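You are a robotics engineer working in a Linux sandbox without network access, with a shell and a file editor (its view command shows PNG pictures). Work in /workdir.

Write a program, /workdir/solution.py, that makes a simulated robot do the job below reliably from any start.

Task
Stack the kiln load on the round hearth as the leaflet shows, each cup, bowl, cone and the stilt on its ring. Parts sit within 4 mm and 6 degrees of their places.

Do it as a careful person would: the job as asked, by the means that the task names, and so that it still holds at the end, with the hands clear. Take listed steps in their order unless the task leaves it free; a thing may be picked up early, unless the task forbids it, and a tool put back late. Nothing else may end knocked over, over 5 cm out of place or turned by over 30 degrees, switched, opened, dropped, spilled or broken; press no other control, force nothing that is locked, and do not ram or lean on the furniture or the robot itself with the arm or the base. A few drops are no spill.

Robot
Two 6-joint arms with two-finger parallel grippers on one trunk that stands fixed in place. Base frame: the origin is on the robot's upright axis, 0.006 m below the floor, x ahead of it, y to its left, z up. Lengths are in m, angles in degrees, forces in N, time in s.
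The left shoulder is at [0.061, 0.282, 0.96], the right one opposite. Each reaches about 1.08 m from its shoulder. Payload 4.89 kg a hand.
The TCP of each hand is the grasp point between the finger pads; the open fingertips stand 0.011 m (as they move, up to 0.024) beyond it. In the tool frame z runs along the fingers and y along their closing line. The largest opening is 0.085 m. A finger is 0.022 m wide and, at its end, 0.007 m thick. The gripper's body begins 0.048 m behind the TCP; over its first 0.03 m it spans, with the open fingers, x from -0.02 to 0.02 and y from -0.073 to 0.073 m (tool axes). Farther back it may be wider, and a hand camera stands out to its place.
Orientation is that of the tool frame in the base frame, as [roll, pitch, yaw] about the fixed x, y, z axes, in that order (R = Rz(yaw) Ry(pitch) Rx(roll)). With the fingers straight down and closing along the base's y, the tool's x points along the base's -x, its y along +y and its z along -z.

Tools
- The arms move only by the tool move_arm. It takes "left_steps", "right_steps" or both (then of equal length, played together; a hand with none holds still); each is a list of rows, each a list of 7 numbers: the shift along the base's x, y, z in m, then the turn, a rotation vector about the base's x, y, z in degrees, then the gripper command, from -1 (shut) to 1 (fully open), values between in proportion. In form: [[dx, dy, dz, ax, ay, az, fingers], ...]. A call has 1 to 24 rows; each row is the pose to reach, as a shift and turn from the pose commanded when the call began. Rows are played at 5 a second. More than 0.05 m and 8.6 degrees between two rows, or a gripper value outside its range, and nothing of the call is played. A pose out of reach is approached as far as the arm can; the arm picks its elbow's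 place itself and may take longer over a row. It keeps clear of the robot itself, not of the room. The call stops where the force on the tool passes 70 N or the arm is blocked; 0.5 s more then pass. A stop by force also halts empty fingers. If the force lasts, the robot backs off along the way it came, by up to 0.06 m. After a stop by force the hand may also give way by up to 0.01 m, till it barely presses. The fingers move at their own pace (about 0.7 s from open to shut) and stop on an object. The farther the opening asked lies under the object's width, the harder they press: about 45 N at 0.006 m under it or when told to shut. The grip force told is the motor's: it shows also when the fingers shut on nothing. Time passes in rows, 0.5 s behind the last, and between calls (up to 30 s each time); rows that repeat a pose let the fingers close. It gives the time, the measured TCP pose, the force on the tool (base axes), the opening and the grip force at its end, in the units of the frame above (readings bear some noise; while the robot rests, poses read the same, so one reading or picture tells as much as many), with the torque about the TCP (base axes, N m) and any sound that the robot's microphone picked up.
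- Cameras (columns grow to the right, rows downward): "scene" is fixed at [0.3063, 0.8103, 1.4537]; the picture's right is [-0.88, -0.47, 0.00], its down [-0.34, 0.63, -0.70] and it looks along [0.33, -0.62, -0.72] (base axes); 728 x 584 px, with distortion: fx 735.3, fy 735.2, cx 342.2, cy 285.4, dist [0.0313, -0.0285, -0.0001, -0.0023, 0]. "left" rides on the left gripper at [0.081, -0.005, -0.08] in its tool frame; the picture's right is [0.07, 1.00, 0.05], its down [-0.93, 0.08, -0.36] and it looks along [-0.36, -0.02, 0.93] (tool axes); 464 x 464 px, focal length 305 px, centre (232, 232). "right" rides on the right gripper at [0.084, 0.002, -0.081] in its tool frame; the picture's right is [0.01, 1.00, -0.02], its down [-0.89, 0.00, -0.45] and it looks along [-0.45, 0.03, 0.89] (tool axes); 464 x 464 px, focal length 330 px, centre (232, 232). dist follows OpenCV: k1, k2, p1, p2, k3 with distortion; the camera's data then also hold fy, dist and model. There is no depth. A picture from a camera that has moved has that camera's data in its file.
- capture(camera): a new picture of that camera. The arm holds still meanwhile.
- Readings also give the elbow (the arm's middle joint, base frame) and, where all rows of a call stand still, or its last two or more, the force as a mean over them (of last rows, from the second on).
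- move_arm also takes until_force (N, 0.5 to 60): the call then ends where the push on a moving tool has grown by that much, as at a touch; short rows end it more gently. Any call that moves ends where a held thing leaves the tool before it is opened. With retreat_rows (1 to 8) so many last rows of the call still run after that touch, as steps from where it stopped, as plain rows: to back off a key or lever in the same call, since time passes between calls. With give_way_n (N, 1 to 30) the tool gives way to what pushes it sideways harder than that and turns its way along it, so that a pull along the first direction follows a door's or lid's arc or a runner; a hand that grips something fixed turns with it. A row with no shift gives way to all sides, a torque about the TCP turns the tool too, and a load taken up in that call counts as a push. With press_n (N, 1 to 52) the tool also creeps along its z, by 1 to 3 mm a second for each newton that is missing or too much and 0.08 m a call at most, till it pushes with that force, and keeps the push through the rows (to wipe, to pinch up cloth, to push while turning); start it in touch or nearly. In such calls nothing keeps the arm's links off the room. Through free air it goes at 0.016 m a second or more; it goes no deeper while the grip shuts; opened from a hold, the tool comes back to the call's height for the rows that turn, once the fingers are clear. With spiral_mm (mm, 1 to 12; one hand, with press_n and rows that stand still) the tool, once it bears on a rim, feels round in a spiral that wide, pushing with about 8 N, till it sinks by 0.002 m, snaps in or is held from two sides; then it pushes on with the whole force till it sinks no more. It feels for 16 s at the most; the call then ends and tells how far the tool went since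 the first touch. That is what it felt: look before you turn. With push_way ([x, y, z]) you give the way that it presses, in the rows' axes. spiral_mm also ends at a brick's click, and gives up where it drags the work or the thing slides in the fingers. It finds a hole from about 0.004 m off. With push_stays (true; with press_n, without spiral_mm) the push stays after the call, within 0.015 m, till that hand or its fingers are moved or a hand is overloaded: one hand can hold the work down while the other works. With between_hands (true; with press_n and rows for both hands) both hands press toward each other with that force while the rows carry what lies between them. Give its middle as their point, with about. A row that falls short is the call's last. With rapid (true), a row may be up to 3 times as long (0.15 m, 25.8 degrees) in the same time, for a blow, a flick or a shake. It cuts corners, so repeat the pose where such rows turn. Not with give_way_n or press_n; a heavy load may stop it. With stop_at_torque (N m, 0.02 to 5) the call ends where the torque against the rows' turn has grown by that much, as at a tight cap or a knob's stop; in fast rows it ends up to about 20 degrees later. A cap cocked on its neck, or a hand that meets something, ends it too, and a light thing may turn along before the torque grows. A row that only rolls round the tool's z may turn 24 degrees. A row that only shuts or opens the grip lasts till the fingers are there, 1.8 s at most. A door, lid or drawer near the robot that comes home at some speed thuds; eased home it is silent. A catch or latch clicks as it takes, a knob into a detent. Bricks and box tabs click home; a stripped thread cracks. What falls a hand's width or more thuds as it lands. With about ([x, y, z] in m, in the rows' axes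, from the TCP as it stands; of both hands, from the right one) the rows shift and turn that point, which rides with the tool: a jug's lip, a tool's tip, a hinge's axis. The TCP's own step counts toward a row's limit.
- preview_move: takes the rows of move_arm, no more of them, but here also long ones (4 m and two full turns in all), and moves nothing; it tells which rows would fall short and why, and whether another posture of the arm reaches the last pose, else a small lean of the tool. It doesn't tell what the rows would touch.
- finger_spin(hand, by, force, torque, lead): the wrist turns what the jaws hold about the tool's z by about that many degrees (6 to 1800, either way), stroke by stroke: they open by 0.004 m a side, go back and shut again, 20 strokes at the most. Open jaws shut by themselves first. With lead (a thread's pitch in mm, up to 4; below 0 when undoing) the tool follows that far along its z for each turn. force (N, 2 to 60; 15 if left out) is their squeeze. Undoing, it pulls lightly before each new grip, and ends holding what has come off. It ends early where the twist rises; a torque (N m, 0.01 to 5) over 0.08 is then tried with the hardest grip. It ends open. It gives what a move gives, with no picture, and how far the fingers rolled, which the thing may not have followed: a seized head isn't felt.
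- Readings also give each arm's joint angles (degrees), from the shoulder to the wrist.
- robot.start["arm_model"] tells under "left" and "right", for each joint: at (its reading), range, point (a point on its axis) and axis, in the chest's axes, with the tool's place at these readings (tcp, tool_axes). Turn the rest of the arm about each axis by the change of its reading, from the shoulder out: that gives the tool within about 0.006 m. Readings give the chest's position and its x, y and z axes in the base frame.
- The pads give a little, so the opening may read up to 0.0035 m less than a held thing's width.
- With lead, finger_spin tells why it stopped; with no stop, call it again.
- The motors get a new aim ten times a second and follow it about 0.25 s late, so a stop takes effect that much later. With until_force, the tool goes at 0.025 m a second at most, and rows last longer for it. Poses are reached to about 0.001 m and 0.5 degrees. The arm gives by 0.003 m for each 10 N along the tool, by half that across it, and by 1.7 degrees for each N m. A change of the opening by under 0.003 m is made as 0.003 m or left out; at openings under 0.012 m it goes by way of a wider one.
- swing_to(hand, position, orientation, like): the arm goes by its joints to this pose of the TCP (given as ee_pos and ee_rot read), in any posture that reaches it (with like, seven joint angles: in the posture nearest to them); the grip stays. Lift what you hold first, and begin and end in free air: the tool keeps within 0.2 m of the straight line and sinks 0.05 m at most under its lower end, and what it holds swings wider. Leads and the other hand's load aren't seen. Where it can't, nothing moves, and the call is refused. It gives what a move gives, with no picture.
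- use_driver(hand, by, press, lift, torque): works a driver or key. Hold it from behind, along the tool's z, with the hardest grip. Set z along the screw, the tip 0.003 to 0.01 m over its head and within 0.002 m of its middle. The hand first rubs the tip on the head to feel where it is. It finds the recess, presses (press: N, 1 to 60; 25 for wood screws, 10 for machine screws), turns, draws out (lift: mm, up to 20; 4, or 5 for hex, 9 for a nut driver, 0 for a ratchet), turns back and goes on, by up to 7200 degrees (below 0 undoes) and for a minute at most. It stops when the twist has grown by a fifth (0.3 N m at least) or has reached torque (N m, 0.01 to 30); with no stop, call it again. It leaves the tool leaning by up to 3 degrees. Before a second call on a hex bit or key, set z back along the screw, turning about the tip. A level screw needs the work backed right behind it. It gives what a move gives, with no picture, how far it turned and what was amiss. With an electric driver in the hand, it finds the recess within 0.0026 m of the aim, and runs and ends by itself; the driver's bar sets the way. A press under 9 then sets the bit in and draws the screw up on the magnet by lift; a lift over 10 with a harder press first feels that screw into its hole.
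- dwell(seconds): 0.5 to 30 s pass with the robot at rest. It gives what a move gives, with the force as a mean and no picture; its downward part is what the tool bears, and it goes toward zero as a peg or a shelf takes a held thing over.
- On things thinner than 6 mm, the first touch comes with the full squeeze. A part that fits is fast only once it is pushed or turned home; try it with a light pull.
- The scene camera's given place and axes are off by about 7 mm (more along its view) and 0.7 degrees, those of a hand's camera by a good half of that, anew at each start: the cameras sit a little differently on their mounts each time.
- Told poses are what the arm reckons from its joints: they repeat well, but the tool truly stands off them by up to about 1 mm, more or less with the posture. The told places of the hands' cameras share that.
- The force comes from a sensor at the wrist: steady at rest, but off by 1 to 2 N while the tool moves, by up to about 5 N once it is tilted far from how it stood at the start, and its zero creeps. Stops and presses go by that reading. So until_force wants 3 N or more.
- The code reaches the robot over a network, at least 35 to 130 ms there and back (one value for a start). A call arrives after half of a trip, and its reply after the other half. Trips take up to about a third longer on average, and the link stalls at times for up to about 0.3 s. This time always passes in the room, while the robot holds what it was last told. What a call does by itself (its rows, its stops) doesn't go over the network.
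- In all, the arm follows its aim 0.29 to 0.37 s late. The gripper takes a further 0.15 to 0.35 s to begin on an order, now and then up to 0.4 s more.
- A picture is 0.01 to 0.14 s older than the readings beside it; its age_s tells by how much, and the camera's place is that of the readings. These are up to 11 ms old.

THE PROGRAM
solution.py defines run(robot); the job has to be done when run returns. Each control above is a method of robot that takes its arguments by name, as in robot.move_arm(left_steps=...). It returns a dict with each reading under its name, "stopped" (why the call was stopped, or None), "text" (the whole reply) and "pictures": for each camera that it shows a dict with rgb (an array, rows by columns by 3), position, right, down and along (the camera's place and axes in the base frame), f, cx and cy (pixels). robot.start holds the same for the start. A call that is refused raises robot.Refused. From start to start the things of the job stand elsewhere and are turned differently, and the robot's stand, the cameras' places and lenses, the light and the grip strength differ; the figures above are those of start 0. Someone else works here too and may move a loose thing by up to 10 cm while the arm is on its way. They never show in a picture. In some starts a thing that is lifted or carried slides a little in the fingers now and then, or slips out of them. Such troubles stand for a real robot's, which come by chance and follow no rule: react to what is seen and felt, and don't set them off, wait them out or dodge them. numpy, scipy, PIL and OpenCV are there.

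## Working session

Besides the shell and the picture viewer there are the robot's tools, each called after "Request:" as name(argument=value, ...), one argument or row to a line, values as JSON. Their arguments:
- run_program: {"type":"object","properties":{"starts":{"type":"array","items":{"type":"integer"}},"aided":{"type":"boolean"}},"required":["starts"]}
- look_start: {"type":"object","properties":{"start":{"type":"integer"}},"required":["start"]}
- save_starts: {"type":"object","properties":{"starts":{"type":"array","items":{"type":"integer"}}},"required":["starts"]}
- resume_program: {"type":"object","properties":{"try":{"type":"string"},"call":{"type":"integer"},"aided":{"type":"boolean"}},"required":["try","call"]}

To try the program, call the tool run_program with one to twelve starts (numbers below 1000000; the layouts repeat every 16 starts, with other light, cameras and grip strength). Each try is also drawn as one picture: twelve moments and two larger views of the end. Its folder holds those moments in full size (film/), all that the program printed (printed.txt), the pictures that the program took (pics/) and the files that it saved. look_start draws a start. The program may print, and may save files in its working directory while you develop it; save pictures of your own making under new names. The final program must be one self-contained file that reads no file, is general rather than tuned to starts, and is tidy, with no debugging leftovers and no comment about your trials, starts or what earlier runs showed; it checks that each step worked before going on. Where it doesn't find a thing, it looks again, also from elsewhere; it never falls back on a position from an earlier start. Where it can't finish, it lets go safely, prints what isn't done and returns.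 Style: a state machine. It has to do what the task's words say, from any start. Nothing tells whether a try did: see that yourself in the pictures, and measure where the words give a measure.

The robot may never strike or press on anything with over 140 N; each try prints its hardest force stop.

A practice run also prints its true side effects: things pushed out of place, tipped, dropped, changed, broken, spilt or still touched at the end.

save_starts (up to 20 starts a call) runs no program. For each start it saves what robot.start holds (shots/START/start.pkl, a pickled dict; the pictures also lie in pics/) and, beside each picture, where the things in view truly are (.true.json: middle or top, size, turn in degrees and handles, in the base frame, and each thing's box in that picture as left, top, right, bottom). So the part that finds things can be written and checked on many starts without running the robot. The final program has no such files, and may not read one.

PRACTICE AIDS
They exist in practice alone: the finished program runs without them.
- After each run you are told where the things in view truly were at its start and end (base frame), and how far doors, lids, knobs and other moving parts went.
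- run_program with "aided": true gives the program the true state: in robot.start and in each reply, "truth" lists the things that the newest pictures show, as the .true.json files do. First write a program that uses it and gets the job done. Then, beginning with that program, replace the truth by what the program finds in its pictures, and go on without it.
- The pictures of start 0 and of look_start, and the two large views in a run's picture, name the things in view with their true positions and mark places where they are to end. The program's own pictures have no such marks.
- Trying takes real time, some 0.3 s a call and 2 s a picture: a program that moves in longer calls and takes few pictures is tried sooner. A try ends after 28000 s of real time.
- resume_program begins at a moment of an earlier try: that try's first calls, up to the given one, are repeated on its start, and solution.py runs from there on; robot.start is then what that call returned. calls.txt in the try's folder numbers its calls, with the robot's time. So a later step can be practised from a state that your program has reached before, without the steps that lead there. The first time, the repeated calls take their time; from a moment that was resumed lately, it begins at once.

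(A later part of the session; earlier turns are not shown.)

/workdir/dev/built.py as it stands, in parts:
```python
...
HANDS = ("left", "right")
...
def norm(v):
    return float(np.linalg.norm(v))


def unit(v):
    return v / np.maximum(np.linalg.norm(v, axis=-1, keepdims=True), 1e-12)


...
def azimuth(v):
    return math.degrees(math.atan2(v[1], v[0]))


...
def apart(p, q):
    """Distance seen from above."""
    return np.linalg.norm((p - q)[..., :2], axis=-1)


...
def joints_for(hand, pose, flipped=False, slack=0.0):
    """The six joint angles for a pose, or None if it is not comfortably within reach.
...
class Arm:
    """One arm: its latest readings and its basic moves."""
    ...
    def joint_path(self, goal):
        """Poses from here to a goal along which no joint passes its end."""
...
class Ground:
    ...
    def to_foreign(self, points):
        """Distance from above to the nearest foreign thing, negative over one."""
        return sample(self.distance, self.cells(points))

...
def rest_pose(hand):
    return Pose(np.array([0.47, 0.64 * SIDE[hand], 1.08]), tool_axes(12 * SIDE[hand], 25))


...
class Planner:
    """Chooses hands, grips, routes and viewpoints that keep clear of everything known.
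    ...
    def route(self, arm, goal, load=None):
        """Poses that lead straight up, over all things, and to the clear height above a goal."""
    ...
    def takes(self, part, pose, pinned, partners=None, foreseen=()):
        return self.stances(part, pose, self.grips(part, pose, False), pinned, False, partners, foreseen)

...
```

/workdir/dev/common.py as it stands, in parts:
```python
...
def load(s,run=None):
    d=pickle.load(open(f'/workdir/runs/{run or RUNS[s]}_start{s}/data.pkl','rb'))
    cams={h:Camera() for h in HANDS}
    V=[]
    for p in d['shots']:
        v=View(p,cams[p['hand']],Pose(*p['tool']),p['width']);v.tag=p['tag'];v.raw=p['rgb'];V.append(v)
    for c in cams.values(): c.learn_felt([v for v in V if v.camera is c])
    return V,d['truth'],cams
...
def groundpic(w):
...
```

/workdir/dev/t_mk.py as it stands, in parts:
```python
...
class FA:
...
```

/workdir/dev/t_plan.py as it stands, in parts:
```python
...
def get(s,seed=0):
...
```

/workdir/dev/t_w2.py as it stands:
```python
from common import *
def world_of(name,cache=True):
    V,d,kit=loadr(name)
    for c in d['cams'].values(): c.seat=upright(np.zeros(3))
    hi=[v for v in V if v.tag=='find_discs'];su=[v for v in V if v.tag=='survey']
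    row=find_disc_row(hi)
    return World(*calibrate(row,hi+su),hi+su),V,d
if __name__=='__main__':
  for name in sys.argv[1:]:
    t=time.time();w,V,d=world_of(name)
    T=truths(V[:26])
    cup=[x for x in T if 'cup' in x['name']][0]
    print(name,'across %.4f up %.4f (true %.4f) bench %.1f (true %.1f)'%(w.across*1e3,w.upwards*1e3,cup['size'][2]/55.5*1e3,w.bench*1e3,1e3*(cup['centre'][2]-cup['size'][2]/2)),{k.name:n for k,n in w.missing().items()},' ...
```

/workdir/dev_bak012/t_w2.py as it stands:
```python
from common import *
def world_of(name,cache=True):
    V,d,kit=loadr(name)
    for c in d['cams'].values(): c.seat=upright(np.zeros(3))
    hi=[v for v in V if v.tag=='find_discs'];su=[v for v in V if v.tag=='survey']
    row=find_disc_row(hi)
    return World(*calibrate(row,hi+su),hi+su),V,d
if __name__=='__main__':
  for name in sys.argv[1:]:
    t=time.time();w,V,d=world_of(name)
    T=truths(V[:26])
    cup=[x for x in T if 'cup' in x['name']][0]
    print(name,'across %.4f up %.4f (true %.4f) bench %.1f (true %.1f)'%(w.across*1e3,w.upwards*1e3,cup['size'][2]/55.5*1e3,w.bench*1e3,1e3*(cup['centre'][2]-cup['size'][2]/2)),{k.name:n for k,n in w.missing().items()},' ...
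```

View /workdir/runs/014_start30/film.png

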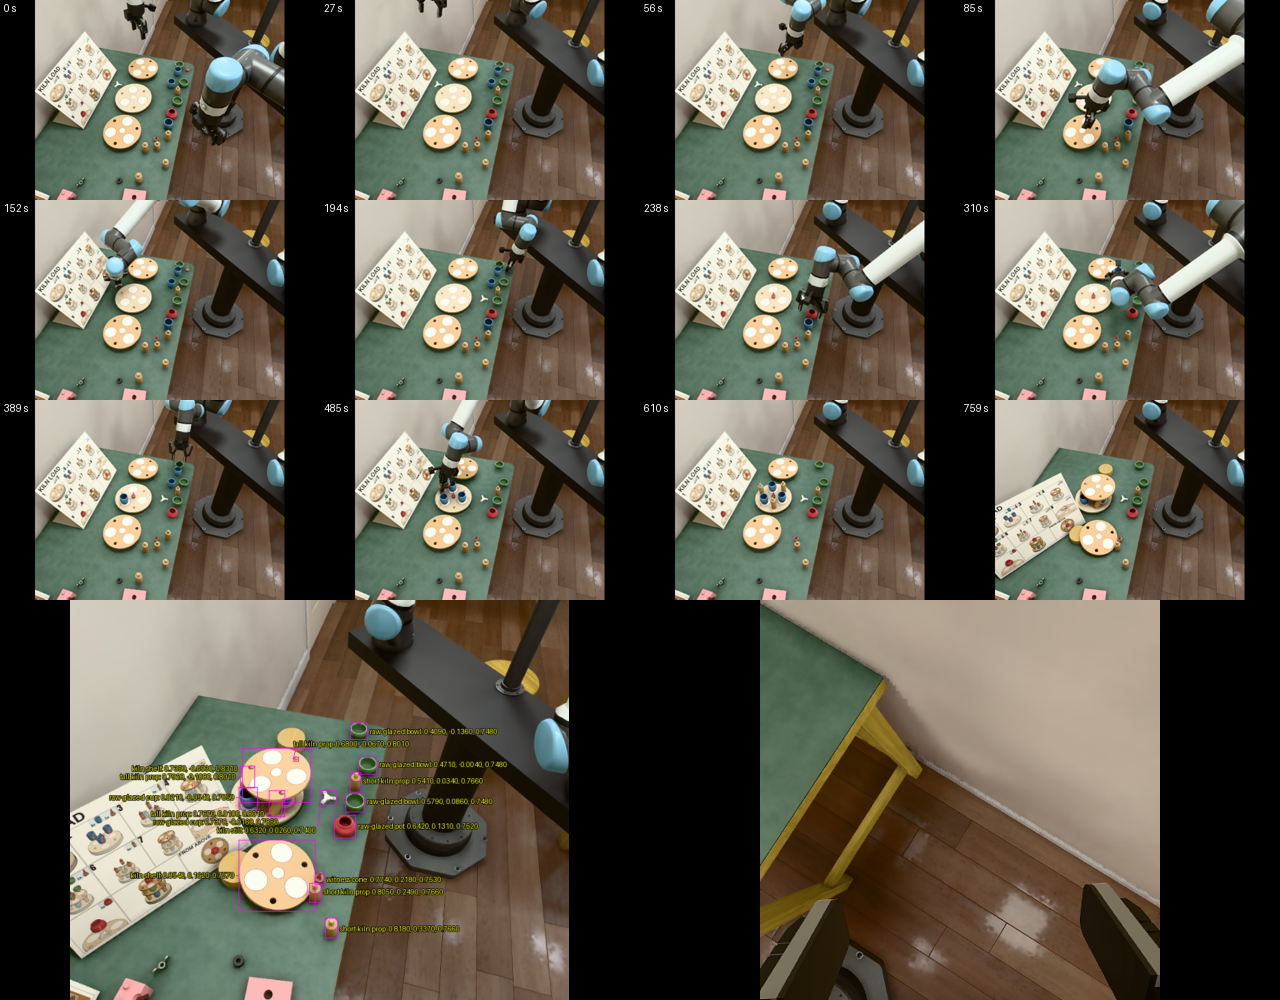

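```bash
cd /workdir/dev; cat common.py; cat t_why2.py; sed -n 1,60p t_plan.py
```

```text
import sys,pickle,glob,json,time
sys.path.insert(0,'/workdir/dev')
src=''.join(open(f).read() for f in sorted(glob.glob('/workdir/dev/p[0-9]_*.py')))
import os
if open('/workdir/dev/built.py').read()!=src:
    open('/tmp/built%d.py'%os.getpid(),'w').write(src);os.system('mv /tmp/built%d.py /workdir/dev/built.py'%os.getpid())
from built import *
from sheet import sheet
np.set_printoptions(precision=4,suppress=True,linewidth=200)
RUNS={0:'004',**{s:'005' for s in (1,2,3,4,8,10,12,14)}}
def load(s,run=None):
    d=pickle.load(open(f'/workdir/runs/{run or RUNS[s]}_start{s}/data.pkl','rb'))
    cams={h:Camera() for h in HANDS}
    V=[]
    for p in d['shots']:
        v=View(p,cams[p['hand']],Pose(*p['tool']),p['width']);v.tag=p['tag'];v.raw=p['rgb'];V.append(v)
    for c in cams.values(): c.learn_felt([v for v in V if v.camera is c])
    return V,d['truth'],cams
def overlay(v,items,zoom=None,size=464):
    px=[v.project(outline(k,p,v)[0]) for k,p in items]
    if zoom: c=(px[0].max(0)+px[0].min(0))/2;z=size/np.ptp(px[0],axis=0).max()/zoom
    else: c=np.array([232,232]);z=size/464
    im=cv2.warpAffine(v.raw[:,:,::-1].copy(),np.array([[z,0,size/2-z*c[0]],[0,z,size/2-z*c[1]]]),(size,size),flags=cv2.INTER_CUBIC)
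    for q in (np.vstack(px) if px else []): cv2.circle(im,tuple(np.round((q-c)*z+size/2).astype(int).tolist()),1 if zoom else 0,(255,0,255),-1)
    return im
def loadc(s,run=None):
    V,T,cams=load(s,run);c=pickle.load(open(f'/workdir/dev/cal{s}.pkl','rb'))
    for h in HANDS: cams[h].seat=Pose(*c['seat'][h])
    discs=[Pose(*d) for d in c['discs']]
    return V,T,discs,build_kit(c['ac'],c['sz']),discs[1].p[2]-30*c['sz'],c
def feet_of(discs,tz):
    feet=discs[1].p*[1,1,0]+UP*tz+lattice(0.62,0.004);back=np.cross(unit(discs[2].p-discs[0].p),UP)
    feet=feet[np.abs((feet-discs[1].p)@back+.07)<.3]
    for d in discs: feet=feet[apart(feet,d.p)>.08]
    return feet
def loadr(name):
    """a try made with debug.py: views (with .tag,.raw,.info), data, kit"""
    d=pickle.load(open(glob.glob(f'/workdir/runs/{name}/data.pkl')[0],'rb'))
    cams={h:Camera() for h in HANDS}
    for h in HANDS: cams[h].seat=Pose(*d['seat'][h]);cams[h].felt=d['felt'][h]
    V=[]
    for p in d['shots']:
        v=View(p,cams[p['hand']],Pose(*p['tool']),p['width']);v.tag=p['tag'];v.raw=p['rgb'];v.info=p;V.append(v)
    w=d['world'];d['cams']=cams
    return V,d,w and build_kit(w['across'],w['upwards'])
def truths(V):
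    T={}
    for v in V:
        for t in v.info['truth'] or []: T[(t['name'],tuple(np.round(t['centre'],2)))]=t
    return list(T.values())
def groundpic(w):
    g=w.ground;im=np.full(g.distance.shape+(3,),255,np.uint8)
    def px(p): return np.round((p-g.middle)[...,:2]/g.CELL+g.HALF).astype(int)
    q=px(g.standing_room);im[q[:,1],q[:,0]]=(170,220,170)
    im[g.distance<0]=(80,80,200)
    q=px(g.parking_room);im[q[:,1],q[:,0]]=0
    for p in w.loose+w.stacked: cv2.circle(im,tuple(px(p.middle).tolist()),int(p.kind.radius/g.CELL),(200,0,0),1)
    return np.ascontiguousarray(im.transpose(1,0,2)[::-1,::-1])
from t_plan import *
def at(name,i):
    V,d,kit=loadr(name);s=int(name.split('start')[1])%16;w,P=get(s);info=V[i].info
    off=w.hearth.pose.p-d['world']['hearth'][0]
    w.loose=[Part(w.kit[n],shifted(Pose(*p),off)) for n,p in info['loose']]
    st=[Part(w.kit[n],shifted(Pose(*p),off)) for n,p in info['stacked'][1:]]
    for sl in w.slots:
        sl.part=first_of(p for p in st if p.kind is sl.kind)
        if sl.part: st.remove(sl.part)
    return w,P
def why(P,part,pose):
    w=P.world;out={}
    others=[o for o in w.stacked+w.loose if o is not part]
    for (key,tool,c,wd,ops),arm in product(P.grips(part,pose,False),P.arms.values()):
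        q=built.joints_for(arm.hand,tool);r=[]
        if q is None: r=['ik']
        else:
            b=built.arm_body(arm,tool,q,ops[0])
            low=b[:,2]-b[:,3]-w.bench
            if low.min()<0.002: r.append('low%d(%d)'%(low.argmin()-len(b),low.min()*1e3))
            if w.ground.foreign_gap(b)<0.003: r.append('foreign')
            if cramped(b): r.append('cramp')
            r+=[o.kind.name[:4] for o in others if column_gaps(b,np.array(o.columns())).min()<0.004]
            if built.joints_for(arm.hand,P.raised(arm,tool)) is None: r.append('ikup')
            if gap_between(b[b[:,3]>0],P.resting[OTHER[arm.hand]])<0.04: r.append('arm')
        if column_gaps(b,np.array(w.stands)).min()<0.003 if q is not None else False: r.append('stand')
        if r!=['ik']: out.setdefault((str(key[0][0]),round(math.degrees(math.asin(tool.R[2,0])),-1)),set()).add(arm.hand[0]+':'+(','.join(r) or 'OK'))
    for k in sorted(out): print('     ',k,' '.join(sorted(out[k]))[:110])
if __name__=='__main__':
  for n in sys.argv[1:]:
    w,P=at(n,-1)
    for p in w.loose:
        if is_fallen(p.pose):
            T=P.takes(p,p.pose,set());sp=P.handy_spots(p,{h for h,_ in T})
            print(n,p.kind.name,p.middle,azimuth(p.pose.R[:,2]),len(T),len(sp));why(P,p,p.pose)
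            t=time.time();m=P.stand_up(p,set());print(m and (m.goal.p,tilt_of(m.goal),[b.kind.name for b in m.take.blockers]),time.time()-t)
from t_mk import *
import built
def get(s,seed=0):
    w,arms=pickle.load(open(f'/workdir/dev/W/{s}.pkl','rb'))
    off=np.zeros(3)
    if seed:
        r=np.random.default_rng(seed*100+s);off=r.uniform(-1,1,3)*[.025,.05,.02]
        w.hearth.pose=upright(w.hearth.pose.p,r.uniform(0,120));w.slots=w.lay_out()
        for p in w.loose: p.pose=upright(p.pose.p,r.uniform(0,360))
    built.shoulder=lambda h:np.array([0.06,0.42*SIDE[h],0.96])+off
    if w.missing(): w.loose.append(Part(w.kit['stilt'],upright([.8978,-.2711,w.bench],27.6+seed*37)))
    P=Planner(arms);P.world=w;return w,P
def play(w,P,until=None):
    out=[]
    for n in range(40):
        if not w.open_slots or (until and until(w)): break
        sl=w.open_slots[0];m=(P.fetch_out() if not w.uncovered else None) or P.next_move(sl)
        if m is None: out.append('FAIL '+str(sl));break
        if not m.slot or m.cost>2.5 or m.part.kind.name=='shelf': out.append('%s%s:%s%d/%.1f'%('' if m.slot else 'PARK-',m.part.kind.name[:4],m.hand[0],round(angle_between(m.take.tool.R[:,2],-UP)),m.cost))
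        m.part.pose=m.goal
        if m.slot: w.loose.remove(m.part);sl.part=m.part
    return out
if __name__=='__main__':
  for seed in eval(sys.argv[1]):
    for s in ([int(a) for a in sys.argv[2:]] or range(16)):
        w,P=get(s,seed);t0=time.time();out=play(w,P)
        print(seed,s,'%.0fs'%(time.time()-t0),' '.join(out),flush=True)
```

```bash
cd /workdir; ls shots/30 shots/30/pics; python3 - <<'E'
import json,glob
for s in range(16):
    for f in glob.glob(f'shots/{s}/pics/*scene*.true.json'):
        d=json.load(open(f))
        L=d if isinstance(d,list) else d.get('things',d)
        for t in L:
            if 'leaf' in str(t.get('name','')) or 'hearth' in str(t.get('name','')): print(s,{k:v for k,v in t.items() if k!='box'})
E
```

```text
shots/30:
pics
start.pkl

shots/30/pics:
000_left.json
000_left.png
000_left.true.json
000_right.json
000_right.png
000_right.true.json
000_scene.json
000_scene.png
000_scene.true.json
```

```bash
cd /workdir; python3 -c "
import json
d=json.load(open('shots/30/pics/000_scene.true.json'));print(type(d), str(d)[:600])"; cat dev/t_mk.py; cat dev/t_mkw.py; ls runs | tr '\n' ' '
```

```text
<class 'dict'> {'time_s': 0.0, 'things': [{'name': 'witness cone', 'centre': [0.787, 0.209, 0.753], 'size': [0.024, 0.024, 0.039], 'yaw': 156.0, 'tilt': 0, 'foot_top_z': [0.733, 0.772], 'box': [347, 395, 361, 414]}, {'name': 'raw-glazed cup', 'centre': [0.701, 0.181, 0.758], 'size': [0.042, 0.04, 0.05], 'yaw': -139.0, 'tilt': 0, 'foot_top_z': [0.733, 0.783], 'box': [376, 345, 402, 379]}, {'name': 'tall kiln prop', 'centre': [0.737, 0.235, 0.773], 'size': [0.026, 0.026, 0.079], 'yaw': -150.0, 'tilt': 0, 'foot_top_z': [0.733, 0.812], 'box': [380, 380, 397, 413]}, {'name': 'raw-glazed cup', 'centre': [0.54, -0.
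from t_w2 import *
class FA:
    def __init__(s,h,v):
        s.hand=h;s.mount=compose(inverse(v.tool),v.told)
def cached(s):
    w,arms=pickle.load(open(f'/workdir/dev/w{s}.pkl','rb'));P=Planner(arms);P.world=w;return w,P
if __name__=='__main__':
  import t_mk
  for s in sys.argv[1:]:
    w,V,d=world_of(f'010_start{s}')
    arms={h:t_mk.FA(h,[v for v in V if v.info['hand']==h][0]) for h in HANDS}
    G=[v for v in V if v.tag=='grasp'];C=[v for v in V if v.tag=='choose']
    for pair in list(zip(G[::2],G[1::2]))+list(zip(C,C[1:]))[5:7]:
        w.take_stock(list(pair),True)
    w.survey=[];pickle.dump((w,arms),open(f'w{s}.pkl','wb'))
    print(s,[(p.kind.name,round(tilt_of(p.pose))) for p in w.loose if is_fallen(p.pose)],flush=True)
    del w,V,G,C,d,pair
from t_mk import *
import t_mk
for name in sys.argv[1:]:
    w,V,d=world_of(name);s=int(name.split('start')[1])%16
    arms={h:t_mk.FA(h,[v for v in V if v.info['hand']==h][0]) for h in HANDS}
    pickle.dump((w,arms),open(f'W/{s}.pkl','wb'));print(s,w.hearth.pose.p,round(w.bench,3),azimuth(w.back),{k.name:n for k,n in w.missing().items()},flush=True)
    del w,V,d
002_start0 004_start0 005_start1 005_start10 005_start12 005_start14 005_start2 005_start3 005_start4 005_start8 006_start0 006_start14 007_start0 008_start0 009_start1 009_start2 009_start3 009_start4 009_start5 009_start6 009_start7 009_start8 010_start10 010_start11 010_start12 010_start13 010_start15 010_start9 011_start10 011_start11 011_start2 011_start3 011_start5 011_start7 011_start8 011_start9 012_start10 012_start11 012_start12 012_start13 012_start14 012_start15 012_start16 012_start17 012_start18 012_start19 012_start8 012_start9 013_start20 013_start21 013_start22 013_start23 013_start26 013_start34 014_start24 014_start25 014_start27 014_start28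 014_start29 014_start30 014_start31 014_start35 
```

```bash
cd /workdir/dev; cat p2_view.py
```

```text
# --------------------------------------------------------------------------
# Pictures
# --------------------------------------------------------------------------

def fingertip_reach(opening):
    """How far the fingertips stand beyond the TCP at an opening."""
    return math.sqrt(0.0575 ** 2 - (opening / 2 - 0.0057) ** 2) - 0.033


def finger_blocks(opening):
    """Each finger as convex blocks, each given by eight corners in the tool frame."""
    half, tip = opening / 2, fingertip_reach(opening)
    knuckle = 0.055 + 0.018 * math.sin(opening / FULL_OPENING * math.pi / 2)
    sections = [(tip, 0.011, half, half + 0.0075),
                (tip - 0.019, 0.011, half, half + 0.009),
                (tip - 0.036, 0.012, half, half + 0.018),
                (tip - 0.050, 0.019, half, half + 0.031),
                (-0.060, 0.020, 0.012, knuckle),
                (-0.085, 0.020, 0.0, knuckle - 0.005)]
    return [np.array([[sign * x, side * y, z] for z, x, inner, outer in pair
                      for y in (inner, outer) for sign in (-1, 1)])
            for side in (-1, 1) for pair in zip(sections, sections[1:])]


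def ramp(x, low, high):
    return np.clip((x - low) / (high - low), 0, 1)


def sample(image, pixels):
    """Interpolated values of an image at an array of (column, row) places."""
    flat = np.zeros((-(-pixels[..., 0].size // 256) * 256 + 256, 2), np.float32)
    flat[:pixels[..., 0].size] = pixels.reshape(-1, 2)
    values = cv2.remap(image, flat.reshape(-1, 256, 2), None, cv2.INTER_LINEAR,
                       borderMode=cv2.BORDER_REPLICATE)
    values = values.reshape(len(flat), -1)[:pixels[..., 0].size]
    return values.reshape(pixels.shape[:-1] + image.shape[2:])


def stamp(mask, pixels, value):
    cv2.fillConvexPoly(mask, cv2.convexHull(pixels.clip(-3000, 3000).astype(np.int32)), value)


def square(size):
    return np.ones((size, size), np.uint8)


def standing_out(grey, size, smoothing, contrast):
    """How clearly each pixel is lighter than its surroundings within a size (0 to 1)."""
    level = np.log(cv2.medianBlur(grey.astype(np.float32), smoothing) + 8)
    return ramp(cv2.morphologyEx(level, cv2.MORPH_TOPHAT, square(size)), 0.1, contrast)


class Camera:
    """What is learnt about a hand's camera: its seat on the bracket and its colour cast."""

    def __init__(self):
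        self.seat = upright(np.zeros(3))
        self.felt, self.white = np.array([-0.2, -0.14]), np.zeros(2)

    def learn_felt(self, views):
        tints = np.vstack([view.tint[::4, ::4].reshape(-1, 2) for view in views])
        green = tints[(tints[:, 0] < -0.05) & (tints[:, 1] < 0.08)]
        if len(green) > 500:
            self.felt = np.median(green, axis=0)

    def learn_white(self, views, points):
        pairs = [(view, view.project(points)) for view in views if view.camera is self]
        self.white = np.median(np.vstack([sample(view.tint, pixels)[view.shows(pixels)]
                                          for view, pixels in pairs]), axis=0)


class View:
    """A picture from a hand's camera, with its geometry and maps of what it shows."""

    def __init__(self, picture, camera, tool, opening):
        self.camera, self.tool = camera, tool
        self.told = Pose(np.array(picture["position"], float),
                         np.column_stack([picture["right"], picture["down"], picture["along"]]))
        self.focal = picture["f"]
        self.centre = np.array([picture["cx"], picture["cy"]]) - 0.5
        self.rgb = cv2.GaussianBlur(np.asarray(picture["rgb"], np.float32), (0, 0), 0.6)
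        self.maps = {}
        sight = np.ones(self.rgb.shape[:2], np.uint8)
        for block in finger_blocks(opening):
            if block[:, 2].min() > -0.07:
                stamp(sight, self.project(tool.p + block @ tool.R.T), 0)
        self.sight = cv2.erode(sight, square(7), borderType=cv2.BORDER_CONSTANT, borderValue=0)

    def colour(self, name):
        """How well each pixel fits a colour of the kit (0 to 255)."""
        def tan():
            return ramp(warm, 0.12, 0.24) * ramp(warm - cool, 0.18, 0.32) * ramp(warm, 0.9, 0.7)

        def greenish():
            return ramp(warm, 0.33, 0.22) * ramp(cool, 0.2, 0.1)

        def green_lump():
            glazed = greenish() * ramp((self.camera.white - self.tint).sum(axis=2), 0.07, 0.14)
            dull = np.median(green[glazed >= min(0.9, glazed.max())])
            return glazed * standing_out(np.where(glazed > 0.5, green, green.clip(0, dull)), 55, 5, 0.3)

        def felt():
            tinted = ramp(np.hypot(warm, cool), 0.22, 0.12) * ramp(green, 25, 40)
            usual = np.median(green[tinted >= min(0.9, tinted.max())])
            return tinted * ramp(green, 1.5 * usual + 12, 1.3 * usual + 10)

        recipes = {
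            "blue": lambda: ramp(cool - 0.5 * warm.clip(0), 0.08, 0.2) * ramp(warm, 0.25, 0.15),
            "tan": tan,
            "red": lambda: ramp(warm, 0.5, 0.7) * ramp(warm - cool, 0.45, 0.7),
            "pink": lambda: ramp(warm, 0.3, 0.5) * ramp(warm + cool, 0.42, 0.65),
            "white": lambda: (ramp(warm, 0.03, 0.09) * ramp(cool, -0.08, -0.02)
                              * ramp(warm - cool, 0.45, 0.33) * ramp(green, 110, 150)),
            "green rim": lambda: standing_out(green, 15, 1, 0.25) * greenish(),
            "green lump": green_lump,
            "tan lump": lambda: standing_out(green, 55, 5, 0.3) * tan(),
            "felt": felt,
            "line": lambda: 1.5 * cv2.GaussianBlur(
                ramp(cv2.morphologyEx(green, cv2.MORPH_BLACKHAT, square(5)), 6, 25), (0, 0), 1.2),
        }
        if name not in self.maps:
            warm, cool = np.moveaxis(self.tint - self.camera.felt, 2, 0)
            green = self.rgb[..., 1]
            self.maps[name] = (255 * recipes[name]().clip(0, 1)).astype(np.uint8)
        return self.maps[name]

    @property
    def tint(self):
        return np.log((self.rgb[..., ::2] + 8) / (self.rgb[..., 1:2] + 8))

    @property
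    def edge_field(self):
        """Edge strength and direction, as a vector at twice the gradient's angle."""
        if "edges" not in self.maps:
            level = 22 * np.sqrt(self.rgb + 8)
            dx, dy = (cv2.Sobel(level, cv2.CV_32F, *order) / 4 for order in ((1, 0), (0, 1)))
            field = np.dstack([(dx * dx - dy * dy).sum(axis=2), 2 * (dx * dy).sum(axis=2)])
            power = (dx * dx + dy * dy).sum(axis=2)
            field /= (0.5 * (power + cv2.dilate(power, square(3))) + 200)[..., None]
            self.maps["edges"] = cv2.GaussianBlur(field, (0, 0), 0.8)
        return self.maps["edges"]

    @property
    def eye(self):
        return placed(self.camera.seat.p, self.told)

    @property
    def axes(self):
        return self.told.R @ self.camera.seat.R

    def without(self, bodies):
        """The same picture with some bodies, each given by its corners, blanked out."""
        rest = copy.copy(self)
        free = np.ones_like(self.sight)
        for corners in bodies:
            if ((corners - self.eye) @ self.axes[:, 2]).min() > 0.01:
                stamp(free, self.project(corners), 0)
        rest.sight = self.sight & cv2.erode(free, square(5))
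        return rest

    def project(self, points):
        local = (points - self.eye) @ self.axes
        return self.centre + self.focal * local[..., :2] / np.maximum(local[..., 2:], 0.01)

    def on_level(self, pixels, z):
        """The points at height z that are seen at these pixels."""
        rays = (np.asarray(pixels) - self.centre) / self.focal @ self.axes[:, :2].T + self.axes[:, 2]
        return self.eye + rays * (z - self.eye[2]) / np.minimum(rays[..., 2:], -1e-3)

    def shows(self, pixels):
        return sample(self.sight, pixels) > 0

    def normals(self, points, tangents):
        """Pixels of contour points, and the directions across the contour there."""
        pixels = self.project(points)
        along = unit(self.project(points + 1e-4 * tangents) - pixels)
        return pixels, np.stack([along[..., 1], -along[..., 0]], axis=-1)

    def edges_near(self, pixels, normals, reach, lines=False):
        """Offset and strength of the likeliest edge, or thin dark line, along each normal."""
        steps = np.arange(-reach - 2, reach + 2.01, 0.5)
        strip = sample(self.rgb, pixels[:, None] + steps[:, None] * normals[:, None])
        if lines:
            grey = strip[..., :2].mean(axis=2)
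            response = (grey[:, :-6] + grey[:, 6:]) / 2 - grey[:, 3:-3]
            response -= 0.25 * np.abs(grey[:, :-6] - grey[:, 6:]).clip(20) - 5
        else:
            strip = 22 * np.sqrt(strip + 8)
            response = np.linalg.norm(strip[:, 5:-1] - strip[:, 1:-5], axis=2)
        before, here, after = response[:, :-2], response[:, 1:-1], response[:, 2:]
        steps = steps[4:-4]
        worth = np.where((here >= before) & (here > after), np.sqrt(here.clip(0, 60)), 0)
        pick = np.arange(len(pixels)), (worth / (1 + (steps / reach) ** 2)).argmax(axis=1)
        bend = np.minimum(before[pick] + after[pick] - 2 * here[pick], -1e-6)
        fine = np.clip(0.25 * (before[pick] - after[pick]) / bend, -0.25, 0.25)
        return steps[pick[1]] + fine, worth[pick] ** 2
```

```bash
cd /workdir/dev; cat t_w2.py | head -20; cat > t_leaf.py <<'E'
from t_mk import *
import built
w,V,d=world_of('014_start30')
arms={h:FA(h,[v for v in V if v.info['hand']==h][0]) for h in HANDS}
P=Planner(arms);P.world=w
cone=[p for p in w.loose if p.kind.name=='cone' and p.pose.p[1]>0.1][0]
arm=arms['right'];arm.pose=rest_pose('right');arm.joints=joints_for('right',arm.pose);arm.flipped=False
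arm.joint_path=lambda g:Arm.joint_path(arm,g)
T=P.takes(cone,cone.pose,set())
tk=min((t for k,o in T.items() if k[0]=='right' for t in o),key=lambda t:t.cost)
R=P.route(arm,tk.tool)
im=groundpic(w);im=cv2.resize(im,None,fx=2,fy=2,interpolation=cv2.INTER_NEAREST);g=w.ground
def px(p): 
    c=(p-g.middle)[:2]/g.CELL+g.HALF;return (int(2*(350-c[1])),int(2*(350-c[0])))
for r in R:
    print(r.p,round(float(g.to_foreign(r.p[None])[0]),3));cv2.circle(im,px(r.p),3,(0,140,255),-1)
cv2.imwrite('a.png',np.hstack([im,cv2.resize(cv2.imread('/workdir/shots/30/pics/000_scene.png'),(875,702))]))
E
OMP_NUM_THREADS=1 python3 t_leaf.py
```

```text
from common import *
def world_of(name,cache=True):
    V,d,kit=loadr(name)
    for c in d['cams'].values(): c.seat=upright(np.zeros(3))
    hi=[v for v in V if v.tag=='find_discs'];su=[v for v in V if v.tag=='survey']
    row=find_disc_row(hi)
    return World(*calibrate(row,hi+su),hi+su),V,d
if __name__=='__main__':
  for name in sys.argv[1:]:
    t=time.time();w,V,d=world_of(name)
    T=truths(V[:26])
    cup=[x for x in T if 'cup' in x['name']][0]
    print(name,'across %.4f up %.4f (true %.4f) bench %.1f (true %.1f)'%(w.across*1e3,w.upwards*1e3,cup['size'][2]/55.5*1e3,w.bench*1e3,1e3*(cup['centre'][2]-cup['size'][2]/2)),{k.name:n for k,n in w.missing().items()},'%.0fs'%(time.time()-t))
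[ 0.47 -0.64  1.08] 0.034
[ 0.4928 -0.6352  1.08  ] 0.027
[ 0.5162 -0.629   1.0728] 0.004
[ 0.5399 -0.6213  1.0656] -0.023
[ 0.5639 -0.612   1.0584] -0.048
[ 0.5882 -0.601   1.0512] -0.062
[ 0.6124 -0.5883  1.044 ] -0.061
[ 0.6365 -0.5737  1.0368] -0.07
[ 0.6603 -0.5574  1.0296] -0.054
[ 0.6838 -0.5392  1.0224] -0.025
[ 0.7066 -0.5191  1.0152] 0.008
[ 0.7287 -0.4972  1.008 ] 0.039
[ 0.7499 -0.4734  1.0008] 0.071
[ 0.7699 -0.4478  0.9936] 0.068
[ 0.7888 -0.4204  0.9864] 0.042
[ 0.8062 -0.3914  0.9796] 0.009
[ 0.822  -0.3606  0.9796] -0.024
[ 0.8361 -0.3284  0.9796] -0.056
[ 0.8483 -0.2947  0.9796] -0.048
[ 0.8585 -0.2598  0.9796] -0.028
[ 0.8665 -0.2236  0.9638] -0.008
[ 0.8723 -0.1865  0.9361] 0.017
[ 0.8756 -0.1485  0.9289] 0.044
[ 0.8765 -0.1098  0.9217] 0.071
[ 0.8748 -0.0706  0.9145] 0.099
[ 0.8705 -0.031   0.9073] 0.133
[0.8635 0.0086 0.9001] 0.166
[0.8537 0.0482 0.8929] 0.2
[0.8412 0.0875 0.8857] 0.238
[0.826  0.1262 0.8785] 0.241
[0.808  0.1643 0.8713] 0.232
[0.7873 0.2015 0.8641] 0.238
[0.7873 0.2015 0.8569] 0.238
```

View /workdir/dev/a.png

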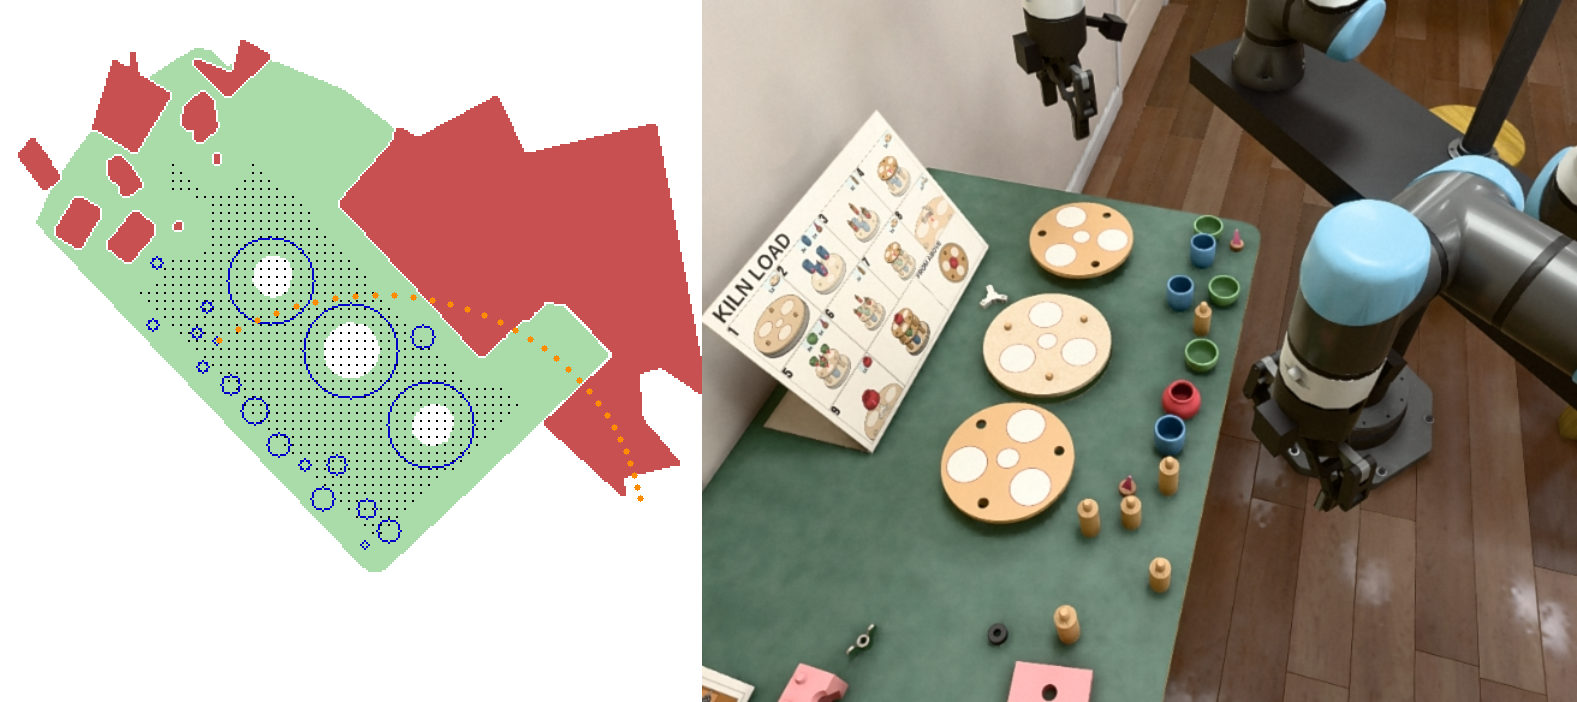

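```bash
cd /workdir/dev; cat > t_leaf2.py <<'E'
from t_plan import *
c=json.load(open('/workdir/shots/30/pics/000_scene.json'));print(c)
c=c.get('camera',c)
A=np.column_stack([c['right'],c['down'],c['along']]);e=np.array(c['position'])
def ray(u,v):
    u=(u-702)*728/875;v=v*584/702
    return A@np.array([(u-c['cx'])/c['f'],(v-c['cy'])/c['f'],1])
def lev(u,v,z=0.733): r=ray(u,v);return e+r*(z-e[2])/r[2]
a,b=lev(873,452),lev(988,247);d=unit(b-a);print(a,b,norm(a-b),azimuth(d))
r=ray(877,112);t=e+r*((b-e)@d)/(r@d);print('top',t,t[2]-.733,apart(t,b))
print('back foot',lev(765,425),apart(lev(765,425),a))
for s in range(16):
    w,P=get(s);g=w.ground;o=[]
    for side in np.arange(-.4,.41,.05):
        pts=g.middle+side*w.rightward+np.outer(np.arange(0.08,.45,.004),w.back)
        f=g.to_foreign(pts)<0
        o.append('%4d'%(80+4*f.argmax()) if f.any() else '   -')
    print('%2d'%s,''.join(o),'%.3f'%(w.upwards*1e3))
E
OMP_NUM_THREADS=1 python3 t_leaf2.py
```

```text
{'position': [1.0034, 0.5906, 1.617], 'right': [-0.8469, 0.5318, 0.0], 'down': [0.4213, 0.6708, -0.6104], 'along': [-0.3246, -0.5169, -0.7921], 'f': 588.7, 'cx': 372.0, 'cy': 287.3, 'fy': 592.1, 'dist': [0.0305, 0.0066, 0.0006, 0.0011, 0], 'model': 'radial', 'age_s': 0.114}
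[ 1.0728 -0.0327  0.733 ] [ 0.7655 -0.3233  0.733 ] 0.42295490958488724 -136.58659627614
top [ 0.8558 -0.4188  0.9843] 0.25134463437808097 0.13136374823656963
back foot [ 1.1909 -0.1592  0.733 ] 0.17307668528983589
 0  396 400 404 404 160 164 168 176 176 184 188 192 200 432 432 436 152 1.002
 1  440 384 212 212 208 208 204 204 196 196 196 248 436 436 432 432 428 1.141
 2    -   -   - 416 184 180 180 180 180 176 180 176 176 372 368 360 152 0.885
 3    -   -   -   - 264 256 244 232 220 216 204 200 408 428 424 420 152 0.995
 4    -   -   -   -   -   -   - 244 244 240 240 236 240 236 228 232   - 1.038
 5    - 416 416 412 412 408 196 192 188 184 180 176 172 164 296 388 384 0.953
 6    - 412 408 212 212 212 208 208 208 204 208 424 428 428 428 432 432 0.875
 7  356 360 364 364 368 180 180 180 180 184 184 184 184 392 396 396 152 0.895
 8  440 436 432 428 192 192 196 200 200 204 204 208 392 400 396 392 392 0.999
 9  356 360 360 364 356 160 160 160 160 156 156 156 156 384 388 388 392 0.893
10    -   -   -   -   - 448 252 248 248 244 244 244 244   -   -   -   - 0.946
11    -   - 424 196 192 196 192 196 196 196 192 272 376 388 428   -   - 1.034
12  436 436 276 184 192 192 192 200 200 196 200 208 424 424 424 424 424 1.053
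13    - 228 224 224 220 220 220 220 216 216 212   -   -   -   -   - 152 1.037
14    -   - 400 392 200 196 196 188 184 180 176 172 172 340 360 340 152 0.909
15  448   -   - 408 216 216 216 216 212 212 212 212 212 212 436   -   - 1.025
```

```bash
cd /workdir/dev; cat > t_leaf3.py <<'E'
from t_plan import *
c=json.load(open('/workdir/shots/30/pics/000_scene.json'))
A=np.column_stack([c['right'],c['down'],c['along']]);e=np.array(c['position'])
def ray(u,v):
    u=(u-702)*728/875;v=v*584/702
    return A@np.array([(u-c['cx'])/c['f'],(v-c['cy'])/c['f'],1])
def lev(u,v,z=0.733): r=ray(u,v);return e+r*(z-e[2])/r[2]
w,P=get(14)
for uv in ((1082,190),(1170,8)):
    p=lev(*uv,0.006);print(p,(p-w.ground.middle)@w.back)
ims=[]
for s in range(16):
    w,P=get(s);print(s,w.hearth.pose.p,round(azimuth(w.back)),[round((rest_pose(h).p-w.ground.middle)@w.back,2) for h in HANDS])
    im=groundpic(w);cv2.putText(im,str(s),(5,340),0,0.8,(0,0,0),2);ims.append(im)
cv2.imwrite('a.png',np.vstack([np.hstack(ims[i:i+4]) for i in range(0,16,4)]))
E
OMP_NUM_THREADS=1 python3 t_leaf3.py
```

```text
[ 0.179  -1.1587  0.006 ] 0.3075057244323937
[-0.7662 -2.0488  0.006 ] 0.2108229583903227
0 [0.8644 0.129  0.7073] 6 [np.float64(-0.34), np.float64(-0.48)]
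1 [0.8745 0.0641 0.7929] 12 [np.float64(-0.28), np.float64(-0.54)]
2 [ 0.922  -0.0643  0.7478] 3 [np.float64(-0.41), np.float64(-0.48)]
3 [ 0.8751 -0.2273  0.7284] -6 [np.float64(-0.5), np.float64(-0.36)]
4 [ 0.8694 -0.2067  0.8316] -10 [np.float64(-0.54), np.float64(-0.32)]
5 [0.9288 0.1802 0.7194] 18 [np.float64(-0.3), np.float64(-0.68)]
6 [ 0.8085 -0.131   0.7474] -16 [np.float64(-0.54), np.float64(-0.19)]
7 [0.901  0.1061 0.7476] 8 [np.float64(-0.35), np.float64(-0.54)]
8 [ 0.8468 -0.1625  0.7435] -10 [np.float64(-0.51), np.float64(-0.29)]
9 [0.9156 0.1465 0.6739] 10 [np.float64(-0.35), np.float64(-0.58)]
10 [ 0.901  -0.033   0.6716] -1 [np.float64(-0.44), np.float64(-0.42)]
11 [ 0.9393 -0.1112  0.779 ] -7 [np.float64(-0.56), np.float64(-0.4)]
12 [ 0.9174 -0.3145  0.7511] -14 [np.float64(-0.66), np.float64(-0.36)]
13 [ 0.8881 -0.0321  0.81  ] 2 [np.float64(-0.39), np.float64(-0.44)]
14 [ 0.7675 -0.0599  0.7604] -42 [np.float64(-0.69), np.float64(0.17)]
15 [ 0.8336 -0.1468  0.7947] -13 [np.float64(-0.53), np.float64(-0.25)]
```

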